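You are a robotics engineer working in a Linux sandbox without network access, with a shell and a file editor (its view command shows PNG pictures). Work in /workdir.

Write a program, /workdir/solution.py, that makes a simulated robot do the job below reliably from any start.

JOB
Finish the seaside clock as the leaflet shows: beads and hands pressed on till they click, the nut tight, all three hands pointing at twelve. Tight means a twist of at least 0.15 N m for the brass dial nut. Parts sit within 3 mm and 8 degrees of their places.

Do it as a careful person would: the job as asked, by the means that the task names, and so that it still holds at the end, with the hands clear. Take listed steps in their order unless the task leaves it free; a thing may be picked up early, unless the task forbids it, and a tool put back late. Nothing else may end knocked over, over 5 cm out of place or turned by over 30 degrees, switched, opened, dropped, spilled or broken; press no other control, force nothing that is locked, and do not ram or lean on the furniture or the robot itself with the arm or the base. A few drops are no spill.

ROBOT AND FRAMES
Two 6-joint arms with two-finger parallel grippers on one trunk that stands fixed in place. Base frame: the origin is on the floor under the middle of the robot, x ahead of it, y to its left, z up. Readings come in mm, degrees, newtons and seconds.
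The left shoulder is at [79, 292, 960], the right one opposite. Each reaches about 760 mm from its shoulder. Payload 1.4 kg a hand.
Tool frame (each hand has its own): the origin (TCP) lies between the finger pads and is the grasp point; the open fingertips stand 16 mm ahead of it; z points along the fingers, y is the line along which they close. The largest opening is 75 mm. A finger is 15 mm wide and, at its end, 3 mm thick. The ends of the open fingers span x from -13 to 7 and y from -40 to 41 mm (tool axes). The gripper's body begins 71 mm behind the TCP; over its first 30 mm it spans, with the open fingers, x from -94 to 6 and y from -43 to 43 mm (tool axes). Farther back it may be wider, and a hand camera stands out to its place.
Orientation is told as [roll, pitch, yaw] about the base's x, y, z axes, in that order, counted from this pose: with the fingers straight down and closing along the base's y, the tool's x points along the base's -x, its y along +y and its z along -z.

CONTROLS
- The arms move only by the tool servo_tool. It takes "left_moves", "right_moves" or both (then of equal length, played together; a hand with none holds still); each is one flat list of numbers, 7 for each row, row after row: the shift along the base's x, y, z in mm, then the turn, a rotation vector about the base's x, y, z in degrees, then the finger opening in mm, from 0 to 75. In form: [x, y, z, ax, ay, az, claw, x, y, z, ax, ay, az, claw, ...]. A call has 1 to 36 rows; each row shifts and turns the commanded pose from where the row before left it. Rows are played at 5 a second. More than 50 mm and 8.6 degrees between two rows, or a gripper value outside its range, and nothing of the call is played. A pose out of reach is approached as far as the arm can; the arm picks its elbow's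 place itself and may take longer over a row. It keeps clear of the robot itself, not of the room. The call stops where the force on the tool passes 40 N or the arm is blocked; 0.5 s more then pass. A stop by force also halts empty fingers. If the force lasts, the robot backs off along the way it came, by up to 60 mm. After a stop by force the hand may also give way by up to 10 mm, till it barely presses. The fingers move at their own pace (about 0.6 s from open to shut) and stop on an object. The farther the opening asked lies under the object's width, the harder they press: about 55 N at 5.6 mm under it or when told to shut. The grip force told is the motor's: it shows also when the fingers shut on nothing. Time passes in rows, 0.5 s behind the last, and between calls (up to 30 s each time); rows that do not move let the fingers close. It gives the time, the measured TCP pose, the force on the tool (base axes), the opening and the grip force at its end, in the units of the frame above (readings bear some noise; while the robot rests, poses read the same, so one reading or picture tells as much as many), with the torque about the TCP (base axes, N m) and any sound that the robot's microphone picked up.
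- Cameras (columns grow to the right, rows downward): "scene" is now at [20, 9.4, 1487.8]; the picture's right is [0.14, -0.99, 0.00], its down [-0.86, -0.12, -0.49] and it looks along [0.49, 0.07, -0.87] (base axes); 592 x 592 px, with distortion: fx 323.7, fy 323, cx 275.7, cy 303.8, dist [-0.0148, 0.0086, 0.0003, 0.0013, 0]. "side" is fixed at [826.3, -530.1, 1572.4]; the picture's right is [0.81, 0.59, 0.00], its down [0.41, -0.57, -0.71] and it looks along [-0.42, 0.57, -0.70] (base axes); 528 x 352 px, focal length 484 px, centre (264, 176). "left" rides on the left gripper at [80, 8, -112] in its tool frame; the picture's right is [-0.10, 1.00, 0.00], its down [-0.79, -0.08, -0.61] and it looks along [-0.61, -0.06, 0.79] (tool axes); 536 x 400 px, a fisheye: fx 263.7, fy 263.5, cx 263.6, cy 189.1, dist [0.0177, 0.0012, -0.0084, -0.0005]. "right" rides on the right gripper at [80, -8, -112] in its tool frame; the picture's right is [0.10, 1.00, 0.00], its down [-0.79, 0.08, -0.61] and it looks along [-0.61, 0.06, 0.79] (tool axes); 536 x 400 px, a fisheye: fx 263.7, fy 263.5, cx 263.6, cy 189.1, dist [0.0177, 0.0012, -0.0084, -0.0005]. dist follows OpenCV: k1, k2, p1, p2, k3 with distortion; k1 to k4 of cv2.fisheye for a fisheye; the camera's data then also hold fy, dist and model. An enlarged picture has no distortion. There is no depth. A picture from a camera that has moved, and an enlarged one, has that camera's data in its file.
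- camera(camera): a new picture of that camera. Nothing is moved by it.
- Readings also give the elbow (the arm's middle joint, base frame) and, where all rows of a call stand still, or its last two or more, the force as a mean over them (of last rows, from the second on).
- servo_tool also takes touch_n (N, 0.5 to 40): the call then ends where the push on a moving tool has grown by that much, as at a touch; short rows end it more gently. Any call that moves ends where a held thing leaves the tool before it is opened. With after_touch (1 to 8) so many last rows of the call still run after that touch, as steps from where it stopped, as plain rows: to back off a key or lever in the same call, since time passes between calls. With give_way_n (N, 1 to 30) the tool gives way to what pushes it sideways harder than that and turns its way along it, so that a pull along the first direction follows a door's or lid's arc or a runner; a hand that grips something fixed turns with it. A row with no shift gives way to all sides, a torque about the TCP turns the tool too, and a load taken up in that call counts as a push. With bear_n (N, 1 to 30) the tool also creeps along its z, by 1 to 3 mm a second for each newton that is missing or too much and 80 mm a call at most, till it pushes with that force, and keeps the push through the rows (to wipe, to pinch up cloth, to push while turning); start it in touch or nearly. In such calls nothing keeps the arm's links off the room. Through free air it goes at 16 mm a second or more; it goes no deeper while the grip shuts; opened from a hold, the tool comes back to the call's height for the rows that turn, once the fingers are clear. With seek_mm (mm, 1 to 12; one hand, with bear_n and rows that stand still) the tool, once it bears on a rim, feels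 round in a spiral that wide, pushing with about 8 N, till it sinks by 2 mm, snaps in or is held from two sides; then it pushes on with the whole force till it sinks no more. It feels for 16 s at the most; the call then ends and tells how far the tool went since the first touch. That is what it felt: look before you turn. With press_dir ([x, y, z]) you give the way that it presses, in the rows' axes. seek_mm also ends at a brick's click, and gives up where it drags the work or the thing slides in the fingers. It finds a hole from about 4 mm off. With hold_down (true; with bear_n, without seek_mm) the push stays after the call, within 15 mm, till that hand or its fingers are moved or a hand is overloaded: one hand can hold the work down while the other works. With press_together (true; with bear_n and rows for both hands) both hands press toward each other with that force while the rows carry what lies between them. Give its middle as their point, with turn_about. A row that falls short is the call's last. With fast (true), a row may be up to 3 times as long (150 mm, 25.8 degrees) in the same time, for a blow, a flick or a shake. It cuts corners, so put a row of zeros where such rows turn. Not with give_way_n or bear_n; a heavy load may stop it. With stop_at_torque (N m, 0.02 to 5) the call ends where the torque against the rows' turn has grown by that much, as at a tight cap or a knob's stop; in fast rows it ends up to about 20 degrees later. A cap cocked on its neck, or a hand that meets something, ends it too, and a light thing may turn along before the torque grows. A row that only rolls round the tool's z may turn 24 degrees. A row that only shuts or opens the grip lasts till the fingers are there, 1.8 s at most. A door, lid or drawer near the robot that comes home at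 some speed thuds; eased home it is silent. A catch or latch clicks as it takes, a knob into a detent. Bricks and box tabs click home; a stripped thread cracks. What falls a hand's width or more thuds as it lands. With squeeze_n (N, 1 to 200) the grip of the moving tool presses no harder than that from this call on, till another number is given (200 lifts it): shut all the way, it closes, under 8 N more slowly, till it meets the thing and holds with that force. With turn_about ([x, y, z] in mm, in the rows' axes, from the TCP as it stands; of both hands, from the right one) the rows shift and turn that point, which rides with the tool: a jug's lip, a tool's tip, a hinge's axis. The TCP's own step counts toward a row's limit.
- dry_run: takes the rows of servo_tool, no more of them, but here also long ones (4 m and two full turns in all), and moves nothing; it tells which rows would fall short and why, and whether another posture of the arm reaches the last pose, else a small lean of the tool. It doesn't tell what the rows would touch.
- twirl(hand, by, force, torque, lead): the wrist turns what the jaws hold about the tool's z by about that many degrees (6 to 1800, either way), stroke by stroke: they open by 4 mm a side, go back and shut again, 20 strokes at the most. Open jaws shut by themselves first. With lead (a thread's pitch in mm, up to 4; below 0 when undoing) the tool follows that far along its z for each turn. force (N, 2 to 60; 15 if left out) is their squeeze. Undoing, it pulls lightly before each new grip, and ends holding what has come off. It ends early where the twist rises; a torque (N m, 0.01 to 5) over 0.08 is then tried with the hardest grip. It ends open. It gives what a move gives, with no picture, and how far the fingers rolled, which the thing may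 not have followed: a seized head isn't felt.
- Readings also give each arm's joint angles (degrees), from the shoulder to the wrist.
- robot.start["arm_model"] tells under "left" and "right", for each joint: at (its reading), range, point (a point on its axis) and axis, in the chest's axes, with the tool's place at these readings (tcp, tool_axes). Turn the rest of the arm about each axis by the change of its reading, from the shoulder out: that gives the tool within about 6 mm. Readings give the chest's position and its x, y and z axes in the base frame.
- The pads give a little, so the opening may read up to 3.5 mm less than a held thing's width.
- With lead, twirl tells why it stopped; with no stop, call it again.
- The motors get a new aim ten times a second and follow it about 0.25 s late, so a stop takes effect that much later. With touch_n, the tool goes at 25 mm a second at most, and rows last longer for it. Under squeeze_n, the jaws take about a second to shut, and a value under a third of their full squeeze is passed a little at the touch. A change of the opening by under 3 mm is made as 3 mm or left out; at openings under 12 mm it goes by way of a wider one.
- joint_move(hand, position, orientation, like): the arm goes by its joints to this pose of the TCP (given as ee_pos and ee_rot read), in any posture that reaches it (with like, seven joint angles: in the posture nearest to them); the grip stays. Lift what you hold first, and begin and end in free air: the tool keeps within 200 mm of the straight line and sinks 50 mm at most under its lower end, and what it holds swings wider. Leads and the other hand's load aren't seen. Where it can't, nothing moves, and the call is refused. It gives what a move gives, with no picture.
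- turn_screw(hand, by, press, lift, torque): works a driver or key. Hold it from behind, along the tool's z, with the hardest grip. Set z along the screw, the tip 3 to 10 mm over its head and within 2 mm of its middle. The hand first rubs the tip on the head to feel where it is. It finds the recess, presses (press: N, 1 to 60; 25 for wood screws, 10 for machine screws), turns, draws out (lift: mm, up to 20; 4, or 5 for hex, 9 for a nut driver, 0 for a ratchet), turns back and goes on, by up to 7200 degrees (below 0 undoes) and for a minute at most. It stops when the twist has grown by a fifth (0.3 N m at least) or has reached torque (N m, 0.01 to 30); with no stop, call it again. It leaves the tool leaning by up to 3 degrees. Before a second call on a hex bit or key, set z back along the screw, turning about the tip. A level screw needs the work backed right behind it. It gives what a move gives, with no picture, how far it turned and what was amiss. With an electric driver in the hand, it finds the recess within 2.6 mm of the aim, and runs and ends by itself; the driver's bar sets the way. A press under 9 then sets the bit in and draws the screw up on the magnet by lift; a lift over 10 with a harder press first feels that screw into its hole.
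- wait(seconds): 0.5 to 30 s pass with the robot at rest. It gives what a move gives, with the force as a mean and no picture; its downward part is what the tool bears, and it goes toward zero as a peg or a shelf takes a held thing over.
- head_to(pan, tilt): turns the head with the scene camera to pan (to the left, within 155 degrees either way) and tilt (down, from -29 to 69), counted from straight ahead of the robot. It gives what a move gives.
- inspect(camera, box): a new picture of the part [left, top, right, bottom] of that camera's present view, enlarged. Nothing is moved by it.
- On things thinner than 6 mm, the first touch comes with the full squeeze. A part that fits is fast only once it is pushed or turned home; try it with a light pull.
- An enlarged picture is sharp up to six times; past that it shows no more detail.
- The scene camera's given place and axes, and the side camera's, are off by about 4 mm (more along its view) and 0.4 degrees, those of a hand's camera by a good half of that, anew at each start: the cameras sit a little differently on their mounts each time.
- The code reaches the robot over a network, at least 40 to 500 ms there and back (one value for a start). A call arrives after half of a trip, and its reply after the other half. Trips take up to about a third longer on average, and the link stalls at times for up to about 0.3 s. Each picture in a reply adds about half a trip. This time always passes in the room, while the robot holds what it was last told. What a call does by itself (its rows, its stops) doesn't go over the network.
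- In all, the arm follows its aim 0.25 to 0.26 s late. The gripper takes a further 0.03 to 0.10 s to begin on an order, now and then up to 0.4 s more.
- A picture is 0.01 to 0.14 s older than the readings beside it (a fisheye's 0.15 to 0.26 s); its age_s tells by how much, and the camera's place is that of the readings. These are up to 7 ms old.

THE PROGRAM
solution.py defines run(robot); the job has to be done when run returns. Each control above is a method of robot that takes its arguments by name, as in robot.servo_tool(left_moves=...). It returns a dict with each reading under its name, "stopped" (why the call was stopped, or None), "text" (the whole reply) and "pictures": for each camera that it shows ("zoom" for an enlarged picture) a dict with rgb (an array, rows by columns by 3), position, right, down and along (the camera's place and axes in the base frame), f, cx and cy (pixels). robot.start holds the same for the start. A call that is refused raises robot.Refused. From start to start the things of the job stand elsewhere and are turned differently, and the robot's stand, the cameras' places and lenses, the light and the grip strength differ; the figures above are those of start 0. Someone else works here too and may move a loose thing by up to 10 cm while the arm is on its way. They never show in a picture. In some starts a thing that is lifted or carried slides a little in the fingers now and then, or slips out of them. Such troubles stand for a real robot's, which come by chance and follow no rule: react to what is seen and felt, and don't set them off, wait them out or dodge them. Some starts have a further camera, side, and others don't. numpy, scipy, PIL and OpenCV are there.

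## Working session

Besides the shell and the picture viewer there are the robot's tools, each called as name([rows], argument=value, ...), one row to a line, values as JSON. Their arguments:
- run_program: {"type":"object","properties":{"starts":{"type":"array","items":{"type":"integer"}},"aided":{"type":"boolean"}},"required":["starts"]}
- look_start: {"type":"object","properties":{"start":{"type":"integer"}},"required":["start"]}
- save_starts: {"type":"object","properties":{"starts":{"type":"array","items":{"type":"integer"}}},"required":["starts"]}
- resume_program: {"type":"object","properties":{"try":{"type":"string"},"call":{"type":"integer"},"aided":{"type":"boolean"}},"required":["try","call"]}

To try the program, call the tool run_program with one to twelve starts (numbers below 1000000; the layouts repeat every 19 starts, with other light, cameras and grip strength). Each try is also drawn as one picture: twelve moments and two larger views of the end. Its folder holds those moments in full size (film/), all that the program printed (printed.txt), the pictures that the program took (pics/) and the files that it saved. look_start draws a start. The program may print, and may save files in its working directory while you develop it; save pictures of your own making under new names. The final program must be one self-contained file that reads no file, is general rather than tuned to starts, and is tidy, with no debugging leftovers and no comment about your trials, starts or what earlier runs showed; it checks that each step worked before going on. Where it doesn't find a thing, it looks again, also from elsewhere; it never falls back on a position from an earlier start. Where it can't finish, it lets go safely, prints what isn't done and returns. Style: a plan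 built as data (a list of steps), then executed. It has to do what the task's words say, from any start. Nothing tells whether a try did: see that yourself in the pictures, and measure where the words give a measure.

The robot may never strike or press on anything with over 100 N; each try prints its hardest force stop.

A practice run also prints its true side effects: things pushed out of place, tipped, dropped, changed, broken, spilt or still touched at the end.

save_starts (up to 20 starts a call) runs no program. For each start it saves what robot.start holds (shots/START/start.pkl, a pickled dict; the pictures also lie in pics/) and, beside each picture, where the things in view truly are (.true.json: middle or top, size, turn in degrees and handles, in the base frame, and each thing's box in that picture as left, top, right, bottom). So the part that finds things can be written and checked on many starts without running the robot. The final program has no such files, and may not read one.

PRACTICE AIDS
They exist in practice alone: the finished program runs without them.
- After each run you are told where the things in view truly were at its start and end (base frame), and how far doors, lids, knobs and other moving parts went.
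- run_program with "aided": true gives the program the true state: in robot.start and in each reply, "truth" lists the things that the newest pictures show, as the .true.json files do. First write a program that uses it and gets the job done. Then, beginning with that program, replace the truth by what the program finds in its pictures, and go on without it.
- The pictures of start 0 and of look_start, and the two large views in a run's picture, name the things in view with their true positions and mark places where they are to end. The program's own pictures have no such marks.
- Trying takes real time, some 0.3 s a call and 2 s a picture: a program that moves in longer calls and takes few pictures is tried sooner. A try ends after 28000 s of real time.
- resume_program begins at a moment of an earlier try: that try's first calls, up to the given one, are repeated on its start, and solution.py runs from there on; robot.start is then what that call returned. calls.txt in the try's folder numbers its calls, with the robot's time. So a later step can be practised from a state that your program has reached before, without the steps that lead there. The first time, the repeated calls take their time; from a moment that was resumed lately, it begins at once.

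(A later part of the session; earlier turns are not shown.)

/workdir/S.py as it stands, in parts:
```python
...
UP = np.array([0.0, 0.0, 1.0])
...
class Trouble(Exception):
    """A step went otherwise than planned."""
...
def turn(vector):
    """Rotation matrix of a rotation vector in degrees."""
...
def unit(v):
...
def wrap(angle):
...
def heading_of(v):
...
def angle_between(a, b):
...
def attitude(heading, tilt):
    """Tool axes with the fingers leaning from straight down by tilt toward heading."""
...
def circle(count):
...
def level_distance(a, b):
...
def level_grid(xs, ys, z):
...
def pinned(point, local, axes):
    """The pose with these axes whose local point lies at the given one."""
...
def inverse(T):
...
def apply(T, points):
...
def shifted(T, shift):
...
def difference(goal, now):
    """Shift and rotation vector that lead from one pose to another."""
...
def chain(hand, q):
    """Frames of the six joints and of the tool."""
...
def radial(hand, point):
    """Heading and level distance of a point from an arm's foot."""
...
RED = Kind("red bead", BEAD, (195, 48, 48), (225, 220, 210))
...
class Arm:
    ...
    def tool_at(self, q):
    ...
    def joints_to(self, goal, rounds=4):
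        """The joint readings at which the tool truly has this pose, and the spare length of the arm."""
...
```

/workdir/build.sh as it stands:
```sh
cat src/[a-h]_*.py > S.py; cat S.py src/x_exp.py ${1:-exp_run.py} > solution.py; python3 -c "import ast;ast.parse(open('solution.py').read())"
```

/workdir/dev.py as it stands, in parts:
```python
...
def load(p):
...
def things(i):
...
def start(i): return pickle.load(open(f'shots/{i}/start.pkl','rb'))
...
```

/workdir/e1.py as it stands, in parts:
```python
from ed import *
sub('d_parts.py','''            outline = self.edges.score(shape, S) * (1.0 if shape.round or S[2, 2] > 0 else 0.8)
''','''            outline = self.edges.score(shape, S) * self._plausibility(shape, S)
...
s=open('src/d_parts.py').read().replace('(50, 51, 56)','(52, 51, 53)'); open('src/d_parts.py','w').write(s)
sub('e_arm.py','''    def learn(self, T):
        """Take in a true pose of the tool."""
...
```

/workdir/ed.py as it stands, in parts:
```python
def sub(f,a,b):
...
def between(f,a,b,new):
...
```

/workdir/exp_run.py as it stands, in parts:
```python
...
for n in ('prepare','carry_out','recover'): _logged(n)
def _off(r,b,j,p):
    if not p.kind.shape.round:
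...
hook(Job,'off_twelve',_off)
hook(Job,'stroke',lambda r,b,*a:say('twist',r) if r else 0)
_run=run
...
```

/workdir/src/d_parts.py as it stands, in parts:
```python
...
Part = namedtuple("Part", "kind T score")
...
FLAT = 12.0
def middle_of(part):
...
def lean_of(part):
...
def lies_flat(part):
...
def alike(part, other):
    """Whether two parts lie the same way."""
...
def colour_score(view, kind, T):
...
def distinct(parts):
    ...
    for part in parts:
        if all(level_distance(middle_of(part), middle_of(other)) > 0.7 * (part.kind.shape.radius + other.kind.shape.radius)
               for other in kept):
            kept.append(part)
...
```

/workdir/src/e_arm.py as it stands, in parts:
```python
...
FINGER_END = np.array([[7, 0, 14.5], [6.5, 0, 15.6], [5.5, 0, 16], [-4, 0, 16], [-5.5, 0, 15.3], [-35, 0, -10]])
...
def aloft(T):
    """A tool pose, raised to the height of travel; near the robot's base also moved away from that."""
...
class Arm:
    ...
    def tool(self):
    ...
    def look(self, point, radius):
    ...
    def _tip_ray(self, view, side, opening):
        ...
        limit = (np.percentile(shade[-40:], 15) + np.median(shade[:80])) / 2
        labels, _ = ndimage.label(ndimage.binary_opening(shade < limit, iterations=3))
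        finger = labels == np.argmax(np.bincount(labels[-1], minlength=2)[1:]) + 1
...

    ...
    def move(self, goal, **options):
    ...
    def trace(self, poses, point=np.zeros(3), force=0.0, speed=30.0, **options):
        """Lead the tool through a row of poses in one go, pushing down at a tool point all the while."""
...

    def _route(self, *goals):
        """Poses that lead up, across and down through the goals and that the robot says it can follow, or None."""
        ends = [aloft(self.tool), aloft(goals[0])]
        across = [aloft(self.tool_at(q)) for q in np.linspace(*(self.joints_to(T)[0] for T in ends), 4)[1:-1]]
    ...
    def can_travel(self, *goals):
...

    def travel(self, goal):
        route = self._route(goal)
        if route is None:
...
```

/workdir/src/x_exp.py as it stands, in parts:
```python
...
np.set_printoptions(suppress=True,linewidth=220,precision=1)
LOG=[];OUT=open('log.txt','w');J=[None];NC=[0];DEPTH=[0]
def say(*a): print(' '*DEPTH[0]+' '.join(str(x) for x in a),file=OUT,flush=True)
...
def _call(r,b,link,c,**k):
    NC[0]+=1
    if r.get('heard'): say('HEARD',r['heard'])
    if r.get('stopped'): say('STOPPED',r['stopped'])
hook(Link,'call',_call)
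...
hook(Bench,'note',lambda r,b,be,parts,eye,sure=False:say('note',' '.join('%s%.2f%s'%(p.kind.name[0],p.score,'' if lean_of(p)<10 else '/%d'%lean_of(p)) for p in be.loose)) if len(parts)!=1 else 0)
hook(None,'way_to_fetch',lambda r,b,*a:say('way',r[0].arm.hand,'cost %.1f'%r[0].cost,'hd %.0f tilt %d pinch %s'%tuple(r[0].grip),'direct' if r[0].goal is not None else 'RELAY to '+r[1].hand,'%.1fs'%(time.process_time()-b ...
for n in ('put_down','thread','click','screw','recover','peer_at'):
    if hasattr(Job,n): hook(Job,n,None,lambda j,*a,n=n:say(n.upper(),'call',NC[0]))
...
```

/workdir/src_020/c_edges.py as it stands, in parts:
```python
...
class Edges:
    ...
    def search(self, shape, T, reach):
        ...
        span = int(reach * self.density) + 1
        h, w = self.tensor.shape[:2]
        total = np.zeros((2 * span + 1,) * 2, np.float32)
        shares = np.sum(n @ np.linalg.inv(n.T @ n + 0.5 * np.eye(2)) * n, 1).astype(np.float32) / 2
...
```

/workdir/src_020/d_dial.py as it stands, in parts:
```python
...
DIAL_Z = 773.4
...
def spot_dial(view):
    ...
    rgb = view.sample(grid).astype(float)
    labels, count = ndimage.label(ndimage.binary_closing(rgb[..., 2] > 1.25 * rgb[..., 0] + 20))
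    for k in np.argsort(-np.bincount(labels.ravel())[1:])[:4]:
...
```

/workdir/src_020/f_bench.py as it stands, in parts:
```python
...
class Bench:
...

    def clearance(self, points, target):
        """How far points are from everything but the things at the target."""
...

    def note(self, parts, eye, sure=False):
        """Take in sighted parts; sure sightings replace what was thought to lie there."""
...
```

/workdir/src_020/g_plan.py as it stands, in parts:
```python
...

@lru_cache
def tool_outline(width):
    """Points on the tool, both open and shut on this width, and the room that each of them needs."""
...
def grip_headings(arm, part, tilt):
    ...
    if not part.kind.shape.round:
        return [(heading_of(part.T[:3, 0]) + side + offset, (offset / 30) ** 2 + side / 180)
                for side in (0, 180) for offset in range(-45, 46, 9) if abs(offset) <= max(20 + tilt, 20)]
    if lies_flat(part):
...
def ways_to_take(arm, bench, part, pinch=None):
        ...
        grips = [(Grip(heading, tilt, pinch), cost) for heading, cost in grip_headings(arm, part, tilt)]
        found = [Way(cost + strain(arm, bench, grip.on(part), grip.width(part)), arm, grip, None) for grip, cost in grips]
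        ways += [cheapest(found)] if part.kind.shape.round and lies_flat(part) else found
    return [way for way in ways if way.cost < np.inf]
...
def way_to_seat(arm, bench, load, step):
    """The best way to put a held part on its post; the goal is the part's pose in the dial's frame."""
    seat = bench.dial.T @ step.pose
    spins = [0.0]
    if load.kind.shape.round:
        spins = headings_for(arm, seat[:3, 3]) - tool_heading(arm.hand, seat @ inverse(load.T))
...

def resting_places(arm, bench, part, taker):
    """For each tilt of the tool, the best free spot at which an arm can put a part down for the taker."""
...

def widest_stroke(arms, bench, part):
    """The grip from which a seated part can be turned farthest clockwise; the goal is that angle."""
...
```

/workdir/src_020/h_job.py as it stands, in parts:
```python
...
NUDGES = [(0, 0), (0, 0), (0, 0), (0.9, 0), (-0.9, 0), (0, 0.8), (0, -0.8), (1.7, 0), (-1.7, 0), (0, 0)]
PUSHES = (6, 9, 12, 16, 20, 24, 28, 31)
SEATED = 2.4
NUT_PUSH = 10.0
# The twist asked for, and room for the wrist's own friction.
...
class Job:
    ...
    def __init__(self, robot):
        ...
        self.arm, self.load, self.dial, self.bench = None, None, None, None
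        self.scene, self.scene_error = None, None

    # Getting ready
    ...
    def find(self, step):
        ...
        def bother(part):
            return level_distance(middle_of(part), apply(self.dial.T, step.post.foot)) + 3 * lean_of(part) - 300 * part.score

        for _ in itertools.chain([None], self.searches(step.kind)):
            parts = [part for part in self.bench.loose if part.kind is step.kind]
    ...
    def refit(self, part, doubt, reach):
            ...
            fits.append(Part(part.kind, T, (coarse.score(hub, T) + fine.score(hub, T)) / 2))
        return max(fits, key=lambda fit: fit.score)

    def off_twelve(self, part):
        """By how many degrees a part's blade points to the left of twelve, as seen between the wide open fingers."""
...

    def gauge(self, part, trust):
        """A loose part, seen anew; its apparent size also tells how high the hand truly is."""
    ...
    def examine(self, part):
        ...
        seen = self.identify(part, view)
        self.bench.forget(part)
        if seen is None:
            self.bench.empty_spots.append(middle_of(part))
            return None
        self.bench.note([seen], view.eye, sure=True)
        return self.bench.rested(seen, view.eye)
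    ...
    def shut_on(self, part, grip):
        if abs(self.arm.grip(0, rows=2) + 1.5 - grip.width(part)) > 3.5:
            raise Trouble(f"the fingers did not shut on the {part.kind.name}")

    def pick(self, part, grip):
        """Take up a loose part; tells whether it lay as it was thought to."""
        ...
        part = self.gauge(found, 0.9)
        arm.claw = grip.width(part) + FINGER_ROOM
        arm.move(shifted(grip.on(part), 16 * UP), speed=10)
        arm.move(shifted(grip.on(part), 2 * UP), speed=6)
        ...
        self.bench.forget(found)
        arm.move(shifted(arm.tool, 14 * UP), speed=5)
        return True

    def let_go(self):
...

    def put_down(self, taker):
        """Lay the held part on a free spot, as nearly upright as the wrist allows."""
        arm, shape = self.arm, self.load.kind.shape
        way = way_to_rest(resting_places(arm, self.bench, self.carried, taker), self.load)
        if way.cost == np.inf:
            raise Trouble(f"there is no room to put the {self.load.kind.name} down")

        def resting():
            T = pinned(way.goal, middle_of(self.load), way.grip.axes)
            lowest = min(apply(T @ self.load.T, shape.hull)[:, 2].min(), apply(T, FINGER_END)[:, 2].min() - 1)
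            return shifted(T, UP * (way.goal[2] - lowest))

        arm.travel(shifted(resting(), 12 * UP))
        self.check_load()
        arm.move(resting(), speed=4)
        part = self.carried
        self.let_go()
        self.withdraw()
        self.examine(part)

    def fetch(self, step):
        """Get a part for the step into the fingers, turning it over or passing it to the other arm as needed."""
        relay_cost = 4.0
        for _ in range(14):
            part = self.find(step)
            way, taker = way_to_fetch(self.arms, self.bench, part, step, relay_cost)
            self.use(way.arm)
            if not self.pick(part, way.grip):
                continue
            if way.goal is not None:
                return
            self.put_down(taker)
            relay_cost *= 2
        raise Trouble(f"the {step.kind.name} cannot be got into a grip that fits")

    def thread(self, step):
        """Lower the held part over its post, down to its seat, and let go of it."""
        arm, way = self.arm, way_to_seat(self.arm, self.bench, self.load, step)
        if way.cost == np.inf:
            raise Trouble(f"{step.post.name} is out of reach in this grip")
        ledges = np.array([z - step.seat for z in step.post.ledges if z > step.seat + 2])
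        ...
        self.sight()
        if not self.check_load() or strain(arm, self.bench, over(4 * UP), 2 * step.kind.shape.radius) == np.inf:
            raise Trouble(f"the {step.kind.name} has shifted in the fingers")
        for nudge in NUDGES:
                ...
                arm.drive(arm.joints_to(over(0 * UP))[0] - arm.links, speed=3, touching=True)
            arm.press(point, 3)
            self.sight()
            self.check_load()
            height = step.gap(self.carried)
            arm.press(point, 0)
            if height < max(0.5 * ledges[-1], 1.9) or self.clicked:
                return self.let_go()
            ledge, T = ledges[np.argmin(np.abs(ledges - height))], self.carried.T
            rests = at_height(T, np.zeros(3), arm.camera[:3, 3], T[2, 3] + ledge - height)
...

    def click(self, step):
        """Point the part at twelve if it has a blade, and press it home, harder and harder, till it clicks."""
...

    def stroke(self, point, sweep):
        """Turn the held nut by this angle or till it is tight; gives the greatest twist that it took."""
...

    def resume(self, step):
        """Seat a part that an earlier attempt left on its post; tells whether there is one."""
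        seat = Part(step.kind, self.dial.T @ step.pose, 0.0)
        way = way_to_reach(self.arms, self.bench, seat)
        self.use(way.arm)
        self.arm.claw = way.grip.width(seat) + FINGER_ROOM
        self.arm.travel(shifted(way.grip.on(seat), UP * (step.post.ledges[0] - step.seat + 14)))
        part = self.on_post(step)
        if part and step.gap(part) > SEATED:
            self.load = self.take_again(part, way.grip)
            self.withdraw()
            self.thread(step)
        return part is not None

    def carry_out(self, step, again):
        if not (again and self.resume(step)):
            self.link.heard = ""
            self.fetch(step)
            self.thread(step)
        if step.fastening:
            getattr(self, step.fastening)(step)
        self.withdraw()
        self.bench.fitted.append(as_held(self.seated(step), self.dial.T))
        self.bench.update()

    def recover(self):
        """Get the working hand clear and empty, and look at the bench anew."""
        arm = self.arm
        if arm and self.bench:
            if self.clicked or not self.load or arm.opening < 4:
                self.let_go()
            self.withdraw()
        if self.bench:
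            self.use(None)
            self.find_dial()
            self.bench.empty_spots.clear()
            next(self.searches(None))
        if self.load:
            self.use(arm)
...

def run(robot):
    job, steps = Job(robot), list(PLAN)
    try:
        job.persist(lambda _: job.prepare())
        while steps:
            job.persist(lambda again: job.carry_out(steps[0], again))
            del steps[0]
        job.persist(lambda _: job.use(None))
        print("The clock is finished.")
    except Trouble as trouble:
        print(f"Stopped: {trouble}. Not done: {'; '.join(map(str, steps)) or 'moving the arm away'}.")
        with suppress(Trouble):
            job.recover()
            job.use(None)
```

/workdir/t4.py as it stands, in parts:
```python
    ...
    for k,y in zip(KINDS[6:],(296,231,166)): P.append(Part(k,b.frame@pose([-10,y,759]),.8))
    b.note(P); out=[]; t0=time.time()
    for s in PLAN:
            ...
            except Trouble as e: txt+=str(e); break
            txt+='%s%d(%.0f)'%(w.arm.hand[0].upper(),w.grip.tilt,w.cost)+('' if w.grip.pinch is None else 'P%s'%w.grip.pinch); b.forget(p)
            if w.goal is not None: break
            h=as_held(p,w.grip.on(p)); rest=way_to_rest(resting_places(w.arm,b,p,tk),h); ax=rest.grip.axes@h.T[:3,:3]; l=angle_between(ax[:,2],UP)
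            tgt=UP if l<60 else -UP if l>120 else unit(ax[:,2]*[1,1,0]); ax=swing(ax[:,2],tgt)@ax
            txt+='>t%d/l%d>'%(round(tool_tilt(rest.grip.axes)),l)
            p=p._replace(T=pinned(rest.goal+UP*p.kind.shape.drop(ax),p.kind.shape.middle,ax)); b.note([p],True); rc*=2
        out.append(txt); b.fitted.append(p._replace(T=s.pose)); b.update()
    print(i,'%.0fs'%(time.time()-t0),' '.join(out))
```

```bash
cd /workdir && cat > e2.py <<'EOF'
from ed import *
# bench
between('f_bench.py','    def clearance(self, points, target):','    def note(','''    def _others(self, target):
        return self.things[level_distance(self.things[:, :3], self.local(target)) > 7]

    def clearance(self, points, target):
        """How far points are from everything but the things at the target."""
        return clearance(np.vstack([self.surfaces, FURNITURE, self._others(target)]), self.local(points))

    def room(self, points, target):
        """Level distance of points from the nearest edge or thing, but for the things at the target."""
        return np.abs(beside(np.vstack([self.surfaces, self._others(target)]), self.local(points))).min(-1)

    def free_spots(self, room):
        """Places on the board or table with so much level, free room round them."""
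        spots = apply(self.frame, level_grid(np.arange(-140, 111, 25), np.arange(-475, 476, 25), 0).reshape(-1, 3))
        spots = [np.r_[spot[:2], self.ground(spot)] for spot in spots[self.room(spots, self.dial.centre) > room]]
        return [spot for spot in spots if spot[2] < DIAL_Z]

''')
# arm
sub('e_arm.py','''    def _route(self, *goals):''','''    def _route(self, *goals, higher=0.0):''')
sub('e_arm.py','''        ends = [aloft(self.tool), aloft(goals[0])]''','''        ends = [shifted(aloft(T), higher * UP) for T in (self.tool, goals[0])]''')
sub('e_arm.py','''    def travel(self, goal):
        route = self._route(goal)''','''    def travel(self, goal, higher=0.0):
        route = self._route(goal, higher=higher)''')
# planner
sub('g_plan.py','''@lru_cache
''','''class Touch(namedtuple("Touch", "heading tilt pull")):
    """How the tips of the shut fingers come down on a part, to draw it by the given pull."""

    @property
    def point(self):
        return FINGER_END[np.argmin(FINGER_END[:-1] @ attitude(0, self.tilt)[2])] * [min(abs(self.tilt) / 8, 1), 1, 1]

    def on(self, part):
        top = apply(part.T, part.kind.shape.hub.hull)[:, 2].max()
        spot = np.r_[(middle_of(part) + 2 * unit(self.pull))[:2], top + 3]
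        return pinned(spot, self.point, attitude(self.heading, self.tilt))


@lru_cache
''')
sub('g_plan.py','''        return [(heading_of(part.T[:3, 0]) + side + offset, (offset / 30) ** 2 + side / 180)
                for side in (0, 180) for offset in range(-45, 46, 9) if abs(offset) <= max(20 + tilt, 20)]''',
'''        return [(heading_of(part.T[:3, 0]) + side + offset, min((offset / 4) ** 2, 6 + abs(offset) / 9) + side / 180)
                for side in (0, 180) for offset in (0, -5, 5, -10, 10, -20, 20, -32, 32, -45, 45)
                if abs(offset) <= max(20 + tilt, 20) and abs(part.T[2, 1]) < 0.25]''')
between('g_plan.py','def resting_places(','def widest_stroke','''def awkwardness(part):
    """What speaks against letting go of a part as it is held. A hand set on the tip of its blade tips over."""
    lean = lean_of(part)
    halfway = 20 + ((lean - 90) / 5) ** 2 if part.kind.shape.round else np.interp(lean, [60, 82, 90], [15, 35, 99])
    return min((lean / 8) ** 2, halfway, 60 + ((180 - lean) / 8) ** 2)


def resting(load, axes, spot):
    """The tool's pose with these axes at which its load, or else the fingers, just reach down to a spot."""
    T = pinned(spot, middle_of(load), axes)
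    lowest = min(apply(T @ load.T, load.kind.shape.hull)[:, 2].min(), apply(T, FINGER_END)[:, 2].min() - 1.5)
    return shifted(T, UP * (spot[2] - lowest))


def rest_tilts(load):
    """The tilts of the tool at which a held part can be let go, each after what speaks against it; best first."""
    tilts = TILTS if load.kind.shape.round else range(-60, 65, 4)
    return sorted((awkwardness(load._replace(T=pose(UP, attitude(0, tilt)) @ load.T)), tilt) for tilt in tilts)


def way_to_rest(arm, bench, load, taker):
    """How and at which free spot an arm had best put its load down for the taker."""
    def bother(spot):
        return (sum(((radial(one.hand, spot)[1] - 330) / 60) ** 2 for one in (arm, taker))
                + (max(340 - spot[0], 0) / 40) ** 2 + level_distance(spot, arm.tool[:3, 3]) / 200)

    shape, spots, best = load.kind.shape, [], NO_WAY
    for spot in sorted(bench.free_spots(np.abs(shape.hull).max() + 18), key=bother):
        if len(spots) < 5 and all(level_distance(spot, other) > 40 for other in spots):
            spots.append(spot)
    for (cost, tilt), spot in itertools.product(rest_tilts(load), spots):
        cost += bother(spot)
        for heading in headings_for(arm, spot, 21) if cost < best.cost else ():
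            T = resting(load, attitude(heading, tilt), spot)
            astray = 0 if shape.round else (wrap(heading_of((T @ load.T)[:, 0]) - bench.dial.heading) / 50) ** 2
            way = Way(cost + astray + strain(arm, bench, T, 2 * shape.radius), arm, Grip(heading, tilt), spot)
            best = cheapest([best, way])
    return best


def way_to_fetch(arms, bench, part, step, relay_cost):
    """How to take a part, and the arm that is to have it next. A way with no goal means: lay it down better first."""
    ideal = way_to_reach(arms, bench, part._replace(T=bench.dial.T @ step.pose))
    for pinch in (None, 0, 0.5, 1):
        takes = sorted((way for arm in arms for way in ways_to_take(arm, bench, part, pinch)), key=lambda way: way.cost)
        if takes:
            break
    if not takes:
        return NO_WAY, None
    direct = NO_WAY
    for take in takes if lean_of(part) < FLAT and pinch is None else ():
        if take.cost + ideal.cost < direct.cost:
            seating = way_to_seat(take.arm, bench, as_held(part, take.grip.on(part)), step)
            direct = cheapest([direct, take._replace(cost=take.cost + seating.cost, goal=seating.goal)])
    if direct.cost < takes[0].cost + ideal.cost + relay_cost:
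        return direct, direct.arm
    way = cheapest(take._replace(cost=take.cost + rest_tilts(as_held(part, take.grip.on(part)))[0][0])
                   for take in takes)
    return way, ideal.arm if lean_of(part) < FLAT else way.arm


def way_to_drag(arms, bench, part):
    """How to draw a part into the open, so that it comes to lie flat."""
    middle, downhill = middle_of(part), part.T[:3, 2] * np.sign(part.T[2, 2] - 0.2)
    pull = max(25 * circle(18), key=lambda pull: (bench.room(middle + np.outer([0.2, 0.5, 1], pull), middle).mean()
                                                  + 0.5 * pull @ downhill))
    touches = [(arm, Touch(heading, tilt, pull)) for arm in arms for heading in headings_for(arm, middle)
               for tilt in TILTS]
    return cheapest(Way(strain(arm, bench, touch.on(part), 0), arm, touch, None) for arm, touch in touches)


''')
sub('g_plan.py','''    spins = [0.0]
    if load.kind.shape.round:''','''    spins = [0.0] if abs(load.T[1, 0]) < 0.3 else []
    if load.kind.shape.round:''')
sub('g_plan.py','''    """The best way to put a held part on its post; the goal is the part's pose in the dial's frame."""''',
'''    """The best way to put a held part on its post; the goal is the part's pose in the dial's frame.

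    A blade has to show between the fingers, for a hand cannot be turned once it has clicked.
    """''')
sub('g_plan.py','''        found = [Way(cost + strain(arm, bench, grip.on(part), grip.width(part)), arm, grip, None) for grip, cost in grips]''',
'''        found = [Way(cost + strain(arm, bench, grip.on(part), grip.width(part)), arm, grip, None)
                 for grip, cost in grips]''')
sub('d_parts.py','''        if all(level_distance(middle_of(part), middle_of(other)) > 0.7 * (part.kind.shape.radius + other.kind.shape.radius)
               for other in kept):''','''        if all(level_distance(middle_of(part), middle_of(other))
               > 0.7 * (part.kind.shape.radius + other.kind.shape.radius) for other in kept):''')
sub('c_edges.py','''        h, w = self.tensor.shape[:2]
''','')
sub('d_dial.py','labels, count =','labels, _ =')
# job
sub('h_job.py','''            return level_distance(middle_of(part), apply(self.dial.T, step.post.foot)) + 3 * lean_of(part) - 300 * part.score
''','''            return level_distance(middle_of(part), foot) + 3 * lean_of(part) - 300 * part.score
''')
sub('h_job.py','''        for _ in itertools.chain([None], self.searches''','''        foot = apply(self.dial.T, step.post.foot)
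        for _ in itertools.chain([None], self.searches''')
sub('h_job.py','''        return max(fits, key=lambda fit: fit.score)

''','''        return max(fits, key=lambda fit: (fit.score * (0.4 + colour_score(view, fit.kind, fit.T))
                                          - 0.02 * np.linalg.norm(np.cross(middle_of(fit) - middle, ray))))

''')
between('h_job.py','    def off_twelve','    def gauge','''    def with_blade(self, part, span):
        """A part, turned about its axis by up to span to where the hand's camera shows its blade, if it has one."""
        shape = part.kind.shape
        if shape.round:
            return part
        middle = apply(part.T, shape.blade[-1] * 0.4 * (span < 90))
        edges = Edges(self.arm.look(middle, shape.blade[-1, 0] * (0.6 + span / 300)), middle, 5)
        T = part.T
        for spins, droops in ((np.arange(-span, span, 1.0), [0]), (np.arange(-3, 3.1, 0.25), range(-4, 5, 2))):
            poses = [T @ pose([0, 0, 0], turn([0, droop, spin])) for spin in spins for droop in droops]
            T = max(poses, key=lambda T: edges.search(shape, T, 0.15)[0])
        return part._replace(T=T)

''')
between('h_job.py','    def pick(self','        arm.claw = grip.width(part) + FINGER_ROOM\n        arm.move(shifted(grip.on(part), 16','''    def approach(self, part, way):
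        """Bring the open fingers over a loose part; gives it as seen from there, or None if it lies otherwise."""
        self.use(way.arm)
        self.arm.claw = 2 * part.kind.shape.radius + 2.5 * FINGER_ROOM
        above = shifted(way.grip.on(part), 28 * UP)
        if not self.arm.can_travel(above, way.grip.on(part)):
            return None
        self.arm.travel(above)
        found = self.examine(part)
        return self.gauge(found, 0.9) if found and found.kind is part.kind and alike(found, part) else None

    def drag(self, part, touch):
        """Draw a part out of a tight place."""
        arm = self.arm
        arm.grip(0)
        arm.move(shifted(touch.on(part), 4 * UP), speed=6)
        arm.settle(touch.on(part), touch.point, within=1.0, height=1.5)
        arm.sink(touch.point, 5)
        arm.press(touch.point, LIGHT_PUSH)
        arm.trace([shifted(arm.tool, share * touch.pull) for share in np.linspace(0.1, 1, 10)], touch.point, LIGHT_PUSH)
        arm.press(touch.point, 0)
        self.withdraw()
        arm.grip(60, rows=3)
        self.bench.forget(part)
        self.examine(part._replace(T=shifted(part.T, 0.6 * touch.pull)))

    def pick(self, part, grip):
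        """Take up a loose part."""
        arm, found = self.arm, part
''')
sub('h_job.py','''        arm.move(shifted(arm.tool, 14 * UP), speed=5)
        return True
''','''        arm.move(shifted(arm.tool, 14 * UP), speed=5)
''')
between('h_job.py','    def put_down','    def thread','''    def put_down(self, taker):
        """Lay the held part on a free spot, as nearly upright as the wrist allows."""
        arm, way = self.arm, way_to_rest(self.arm, self.bench, self.load, taker)
        if way.cost == np.inf:
            raise Trouble(f"there is no room to put the {self.load.kind.name} down")
        goal = resting(self.load, way.grip.axes, way.goal)
        arm.travel(shifted(goal, 12 * UP), higher=max(goal[2, 3] - way.goal[2] - 20, 0))
        self.check_load()
        arm.move(resting(self.load, way.grip.axes, way.goal), speed=4)
        part = self.carried
        self.let_go()
        self.withdraw()
        if part.kind.shape.round or lies_flat(part):
            self.examine(part)

    def fetch(self, step):
        """Get a part for the step into the fingers, turning it over or passing it to the other arm as needed."""
        relay_cost = 4.0
        for _ in range(14):
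            part = self.find(step)
            way, taker = way_to_fetch(self.arms, self.bench, part, step, relay_cost)
            if way.cost == np.inf or self.fumbled and not (lies_flat(part) and way.grip.pinch is None):
                way = way_to_drag(self.arms, self.bench, part)
            if way.cost == np.inf:
                self.fumbled = False
                self.bench.dismiss(part)
                continue
            part = self.approach(part, way)
            if part and isinstance(way.grip, Touch):
                self.fumbled = False
                self.drag(part, way.grip)
            elif part:
                self.pick(part, way.grip)
                if way.goal is not None:
                    return
                self.put_down(taker)
                relay_cost *= 2
        raise Trouble(f"the {step.kind.name} cannot be got into a grip that fits")

''')
sub('h_job.py','''        if abs(self.arm.grip(0, rows=2) + 1.5 - grip.width(part)) > 3.5:
''','''        self.fumbled = abs(self.arm.grip(0, rows=2) + 1.5 - grip.width(part)) > 3.5
        if self.fumbled:
''')
sub('h_job.py','''        self.scene, self.scene_error = None, None
''','''        self.scene, self.scene_error, self.fumbled = None, None, False
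''')
sub('h_job.py','''        self.bench.forget(part)
        if seen is None:
            self.bench.empty_spots.append(middle_of(part))
            return None
''','''        if seen is None:
            return self.bench.dismiss(part)
        self.bench.forget(part)
''')
s=open('src/f_bench.py').read()+'''
    def dismiss(self, part):
        """Forget a part, and pay no heed to what seems to lie there till it is seen from close by."""
        self.empty_spots.append(middle_of(part))
        self.forget(part)
'''
open('src/f_bench.py','w').write(s)
sub('h_job.py','''down to its seat, and let go of it."""''','''down to its seat or till it clicks, and let go of it."""''')
sub('h_job.py','''        if not self.check_load() or strain(arm, self.bench, over(4 * UP), 2 * step.kind.shape.radius) == np.inf:
''','''        shows = self.check_load()
        self.load = as_held(self.with_blade(self.carried, 30), arm.tool)
        if not shows or np.inf in (way_to_seat(arm, self.bench, self.load, step).cost,
                                   strain(arm, self.bench, over(4 * UP), 2 * step.kind.shape.radius)):
''')
sub('h_job.py','''            arm.press(point, 3)
''','''            arm.press(point, LIGHT_PUSH)
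''')
sub('h_job.py','''            arm.press(point, 0)
            if height < max(0.5 * ledges[-1], 1.9) or self.clicked:
                return self.let_go()
''','''            down = height < max(0.5 * ledges[-1], 2.6)
            if step.fastening == "click":
                for force in itertools.takewhile(lambda _: down and not self.clicked, PUSHES):
                    arm.press(point, force)
                down = self.clicked
            arm.press(point, 0)
            if down:
                return self.let_go()
''')
sub('h_job.py','PUSHES = (','LIGHT_PUSH = 3.0\nPUSHES = (')
between('h_job.py','    def click(self','    def stroke','')
between('h_job.py','    def resume','    def recover','''    def resume(self, step):
        """Seat a part that an earlier attempt left on its post; tells whether there is one."""
        part = Part(step.kind, self.dial.T @ step.pose, 0.0)
        for height in (step.post.ledges[0] - step.seat + 14, 12):
            way = way_to_reach(self.arms, self.bench, part)
            self.use(way.arm)
            self.arm.claw = 75.0
            self.arm.travel(shifted(way.grip.on(part), UP * height))
            part = self.on_post(step)
            if part is None or step.gap(part) < (CLICKED if step.fastening == "click" and not self.clicked else SEATED):
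                return part is not None
            part = self.with_blade(part, 180)
        self.arm.claw = way.grip.width(part) + FINGER_ROOM
        self.load = self.take_again(part, way.grip)
        if self.clicked:
            self.let_go()
        else:
            self.withdraw()
            self.thread(step)
        return True

    def carry_out(self, step, again):
        """Do a step of the plan; gives the part in the dial's frame, as it is seen afterward."""
        if not (again and self.resume(step)):
            self.link.heard = ""
            self.fetch(step)
            self.thread(step)
        if step.fastening == "screw":
            self.screw(step)
        self.withdraw()
        if not step.kind.shape.round:
            self.arm.grip(72, rows=3)
        part = as_held(self.with_blade(self.seated(step), 40), self.dial.T)
        self.bench.fitted.append(part)
        self.bench.update()
        return part

''')
between('h_job.py','def run(robot)','','''def run(robot):
    job, undone = Job(robot), list(PLAN)
    try:
        job.persist(lambda _: job.prepare())
        for step in PLAN:
            part = job.persist(lambda again: job.carry_out(step, again))
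            if step.kind.shape.round or abs(heading_of(part.T[:, 0])) < ASKEW:
                undone = [other for other in undone if other is not step]
        job.persist(lambda _: job.use(None))
    except Trouble as trouble:
        print(f"Stopped: {trouble}.")
        with suppress(Trouble):
            job.recover()
            job.use(None)
    print(f"Not done: {'; '.join(map(str, undone))}." if undone else "The clock is finished.")
''')
sub('h_job.py','SEATED = 2.4\n','SEATED, CLICKED = 2.4, 0.35\nASKEW = 8.0\n')
sub('x_exp.py',"('put_down','thread','click',","('put_down','thread','drag',")
sub('x_exp.py',"say('way',r[0].arm.hand,","say('way NONE') if r[1] is None else say('way',r[0].arm.hand,")
sub('x_exp.py',"    NC[0]+=1\n","    NC[0]+=1\n    if NC[0]>CAP[0]: raise RuntimeError('cap')\n")
sub('x_exp.py',"DEPTH=[0]","DEPTH=[0];CAP=[2200]")
s=open('exp_run.py').read()
i=s.index('def _off'); j=s.index("hook(Job,'stroke'")
s=s[:i]+'''def _off(r,b,j,p,span):
    if not p.kind.shape.round:
        LOG[-1].update(kind=p.kind.name,T=r.T,T0=p.T,dial=j.dial.T); say('blade',len(LOG)-1,'held' if j.load else 'FINAL','off12 %.1f'%wrap(heading_of(r.T[:,0])-j.dial.heading),'in tool %.1f'%np.degrees(np.arcsin(as_held(r,j.arm.tool).T[1,0])),'change',difference(r.T,p.T)[3:])
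hook(Job,'with_blade',_off)
hook(Job,'check_load',lambda r,b,j:say('load',r,difference(inverse(j.dial.T)@j.carried.T,j.step.pose)[:3],'' if j.load.kind.shape.round else '%.1f'%wrap(heading_of(j.carried.T[:,0])-j.dial.heading)))
hook(None,'way_to_rest',lambda r,b,a,be,l,t:say('rest %.1f'%r.cost,r.grip and 'hd %.0f tilt %d lean %.0f'%(*r.grip[:2],angle_between(r.grip.axes@l.T[:3,2],UP)),r.goal))
hook(None,'way_to_drag',lambda r,b,*a:say('dragway %.1f'%r.cost,r.grip))
'''+s[j:]
open('exp_run.py','w').write(s)
EOF
python3 e2.py && sh build.sh && python3 lint.py
python3 - <<'EOF'
s=open('/workdir/t4.py').read()
s=s.replace("b.note(P);","EYE=np.array([20,9,1488.]); b.loose=P; b.update();").replace("b.note([p],True)","b.loose.append(p); b.update()")
s=s.replace("rest=way_to_rest(resting_places(w.arm,b,p,tk),h)","rest=way_to_rest(w.arm,b,h,tk)")
s=s.replace("            txt+='%s%d(%.0f)'","            if tk is None: txt+='DRAG%.0f'%way_to_drag(arms,b,p).cost; b.forget(p); break\n            if not p.kind.shape.round: txt+='o%d'%wrap(w.grip.heading-heading_of(p.T[:,0]))\n            txt+='%s%d(%.0f)'")
s=s.replace("out.append(txt);","out+=[txt]*(len(txt)>9);")
open('/workdir/t4.py','w').write(s)
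EOF
(python3 t4.py 0 1 2 3 4 5 6 7 8 9 > o1.txt &  python3 t4.py 10 11 12 13 14 15 16 17 18 > o2.txt; wait); cat o1.txt o2.txt
```

```text
once run
0 26s w:R44(27)>t-36/l100>L44(5)>t-36/l10>L16(0) h:o0L12(1) m:o0L12(1) s:o0L12(1)
1 22s h:o0L12(1) m:o0L12(1) s:o0L12(1)
2 30s y:R-4(1)>t0/l3>L12(0) p:L-20(51)>t44/l116>L-24(16)>t44/l24>L16(1) h:o0L12(1) m:o0L12(1) s:o0L12(1)
3 40s y:R-16(4)P1>t-12/l3>R12(0) y:R-12(22)P1>t12/l88>R40(10)>t-36/l13>R24(1) p:R44(33)>t-36/l100>R40(8)>t-36/l14>R28(3) n:L-4(9)P0.5>t-36/l20>L12(0) h:o0L12(1) m:o0L12(1) s:o0L12(1)
4 20s h:o0L16(1) m:o0L16(1) s:o0L16(1)
5 14s w:R44(27)>t-36/l100>R44(8)>t-36/l10>R36(4) h:o0L36(5) m:o0L36(5) s:o0L36(5)
6 17s r:R4(2)>t4/l0>L32(3) h:o0L20(1) m:o0L20(2) s:o0L20(2)
7 18s h:o0L28(3) m:o0L28(3) s:o0L28(4)
8 25s y:L44(29)>t-36/l100>L44(8)>t-36/l10>L12(0) w:R16(3)>t16/l0>L12(0) h:o0L12(1) m:o0L12(1) s:o0L12(1)
9 22s y:R16(0)P0>t16/l0>L12(0) w:R44(27)>t-36/l100>L44(5)>t-36/l10>L16(1) h:o0L12(1) m:o0L12(1) s:o0L12(1)
10 28s r:R44(31)>t-36/l100>L44(6)>t-36/l10>L20(1) y:R-12(11)P0.5>t-36/l21>R16(1) h:o0L12(1) m:o0L12(1) s:o0L12(1)
11 21s h:o0L20(2) m:o0L20(2) s:o0L20(2)
12 26s r:R44(27)>t-36/l100>L44(5)>t-36/l10>L20(1) h:o0L12(1) m:o0L12(1) s:o0L12(1)
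13 21s r:R8(2)>t8/l0>L24(2) p:R16(0)>t16/l0>L20(1) w:R20(1)>t20/l0>L16(1) h:o0L12(1) m:o0L12(1) s:o0L12(1)
14 21s h:o0L12(1) m:o0L12(1) s:o0L12(1)
15 25s h:o0L12(1) m:o0L12(1) s:o0L12(1)
16 28s y:R-8(2)>t-4/l3>L12(0) h:o0L12(1) m:o0L12(1) s:o0L12(1)
17 21s r:R12(0)>t12/l0>L24(2) y:R12(0)>t12/l0>L12(0) p:R24(1)>t24/l0>L20(1) w:R16(0)>t16/l0>L16(1) h:o0L12(1) m:o0L12(1) s:o0L12(1)
18 17s r:R16(0)>t16/l0>L32(3) y:R12(0)>t12/l0>L12(1) p:R20(1)>t20/l0>L24(2) w:R24(1)>t24/l0>L20(1) h:o0L16(1) m:o0L16(1) s:o0L16(1)
```

```bash
cd /workdir && cat > e3.py <<'EOF'
from ed import *
sub('h_job.py','''            if part is None or step.gap(part) < (CLICKED if step.fastening == "click" and not self.clicked else SEATED):
                return part is not None
''','''            if self.clicked or part is None or step.gap(part) < (CLICKED if step.fastening == "click" else SEATED):
                return self.clicked or part is not None
''')
sub('h_job.py','''        if self.clicked:
            self.let_go()
        else:
            self.withdraw()
            self.thread(step)
        return True
''','''        self.withdraw()
        self.thread(step)
        return True
''')
sub('h_job.py','''        part = self.on_post(step)
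        if part is None or step.gap(part) > SEATED:
            raise Trouble(f"the {step.kind.name} does not sit on {step.post.name}")
        return part
''','''        """The step's part, once it is seen or heard to be on its seat."""
        part = self.on_post(step)
        if part and step.gap(part) < SEATED:
            return part
        if not self.clicked:
            raise Trouble(f"the {step.kind.name} does not sit on {step.post.name}")
        return Part(step.kind, self.dial.T @ step.pose, 0.0)
''')
EOF
python3 e3.py
cat > exp_drop.py <<'EOF'
_thread=Job.thread; DROPPED={}; RNG=[None]
def thread(j,step):
    arm=j.arm
    if RNG[0] is None:
        RNG[0]=np.random.default_rng(int(j.link.robot.start['pictures']['scene']['rgb'].sum())); RNG.append(RNG[0].random()<SHARE); say('DROPS',RNG[1])
    if RNG[1] and DROPPED.get(str(step),0)<NDROP:
        DROPPED[str(step)]=DROPPED.get(str(step),0)+1
        way=way_to_seat(arm,j.bench,j.load,step)
        route=arm._route(shifted(j.dial.T@way.goal@inverse(j.load.T),UP*(step.post.ledges[0]-step.seat+14)))
        Q=np.array([arm.links]+[arm.joints_to(T)[0] for T in route]); u=RNG[0].uniform(0.5,3.9); k=int(u)
        arm.trace(route[:k]+[arm.tool_at(Q[k]+(Q[k+1]-Q[k])*(u-k))]); say('INJECT at %.1f'%u,j.bench.local(middle_of(j.carried)))
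        arm.claw=arm.opening+5; j.load=None; arm.trace(route[k:4]); raise Trouble('injected')
    return _thread(j,step)
Job.thread=thread
_persist=Job.persist
def persist(j,a):
    try: return _persist(j,a)
    except Trouble as e: say('GAVE UP',e); print('gave up',e); return Part(RED,pose(UP,turn([0,0,90])),0)
Job.persist=persist
EOF
cat > exp_hands.py <<'EOF'
PLAN[:]=PLAN[14:]; CAP[0]=700; SHARE=0.7; NDROP=1; ATTEMPTS=5
EOF
cat exp_run.py exp_drop.py exp_hands.py > exp2.py; sh build.sh exp2.py; python3 lint.py
cat > sm.sh <<'EOF'
# summary of logs: sm.sh RUN [pattern]
for d in runs/$1*; do echo "--- $d"; grep -E "${2:-=====|TROUBLE|blade|INJECT|GAVE|DRAG|^ *rest|DIAL MOVED|STOPPED|END|Error|^ *find}" $d/log.txt | sed -e 's/=====//; s/ the / /g; s/ on arbor//; s/carry_out//g; s/change.*//; s/ hand//' | awk '{ $1=$1; print }' | cut -c1-${3:-110} | tr '\n' ';' | cut -c1-${4:-2500}; echo; done
EOF
```

```text
once run
```

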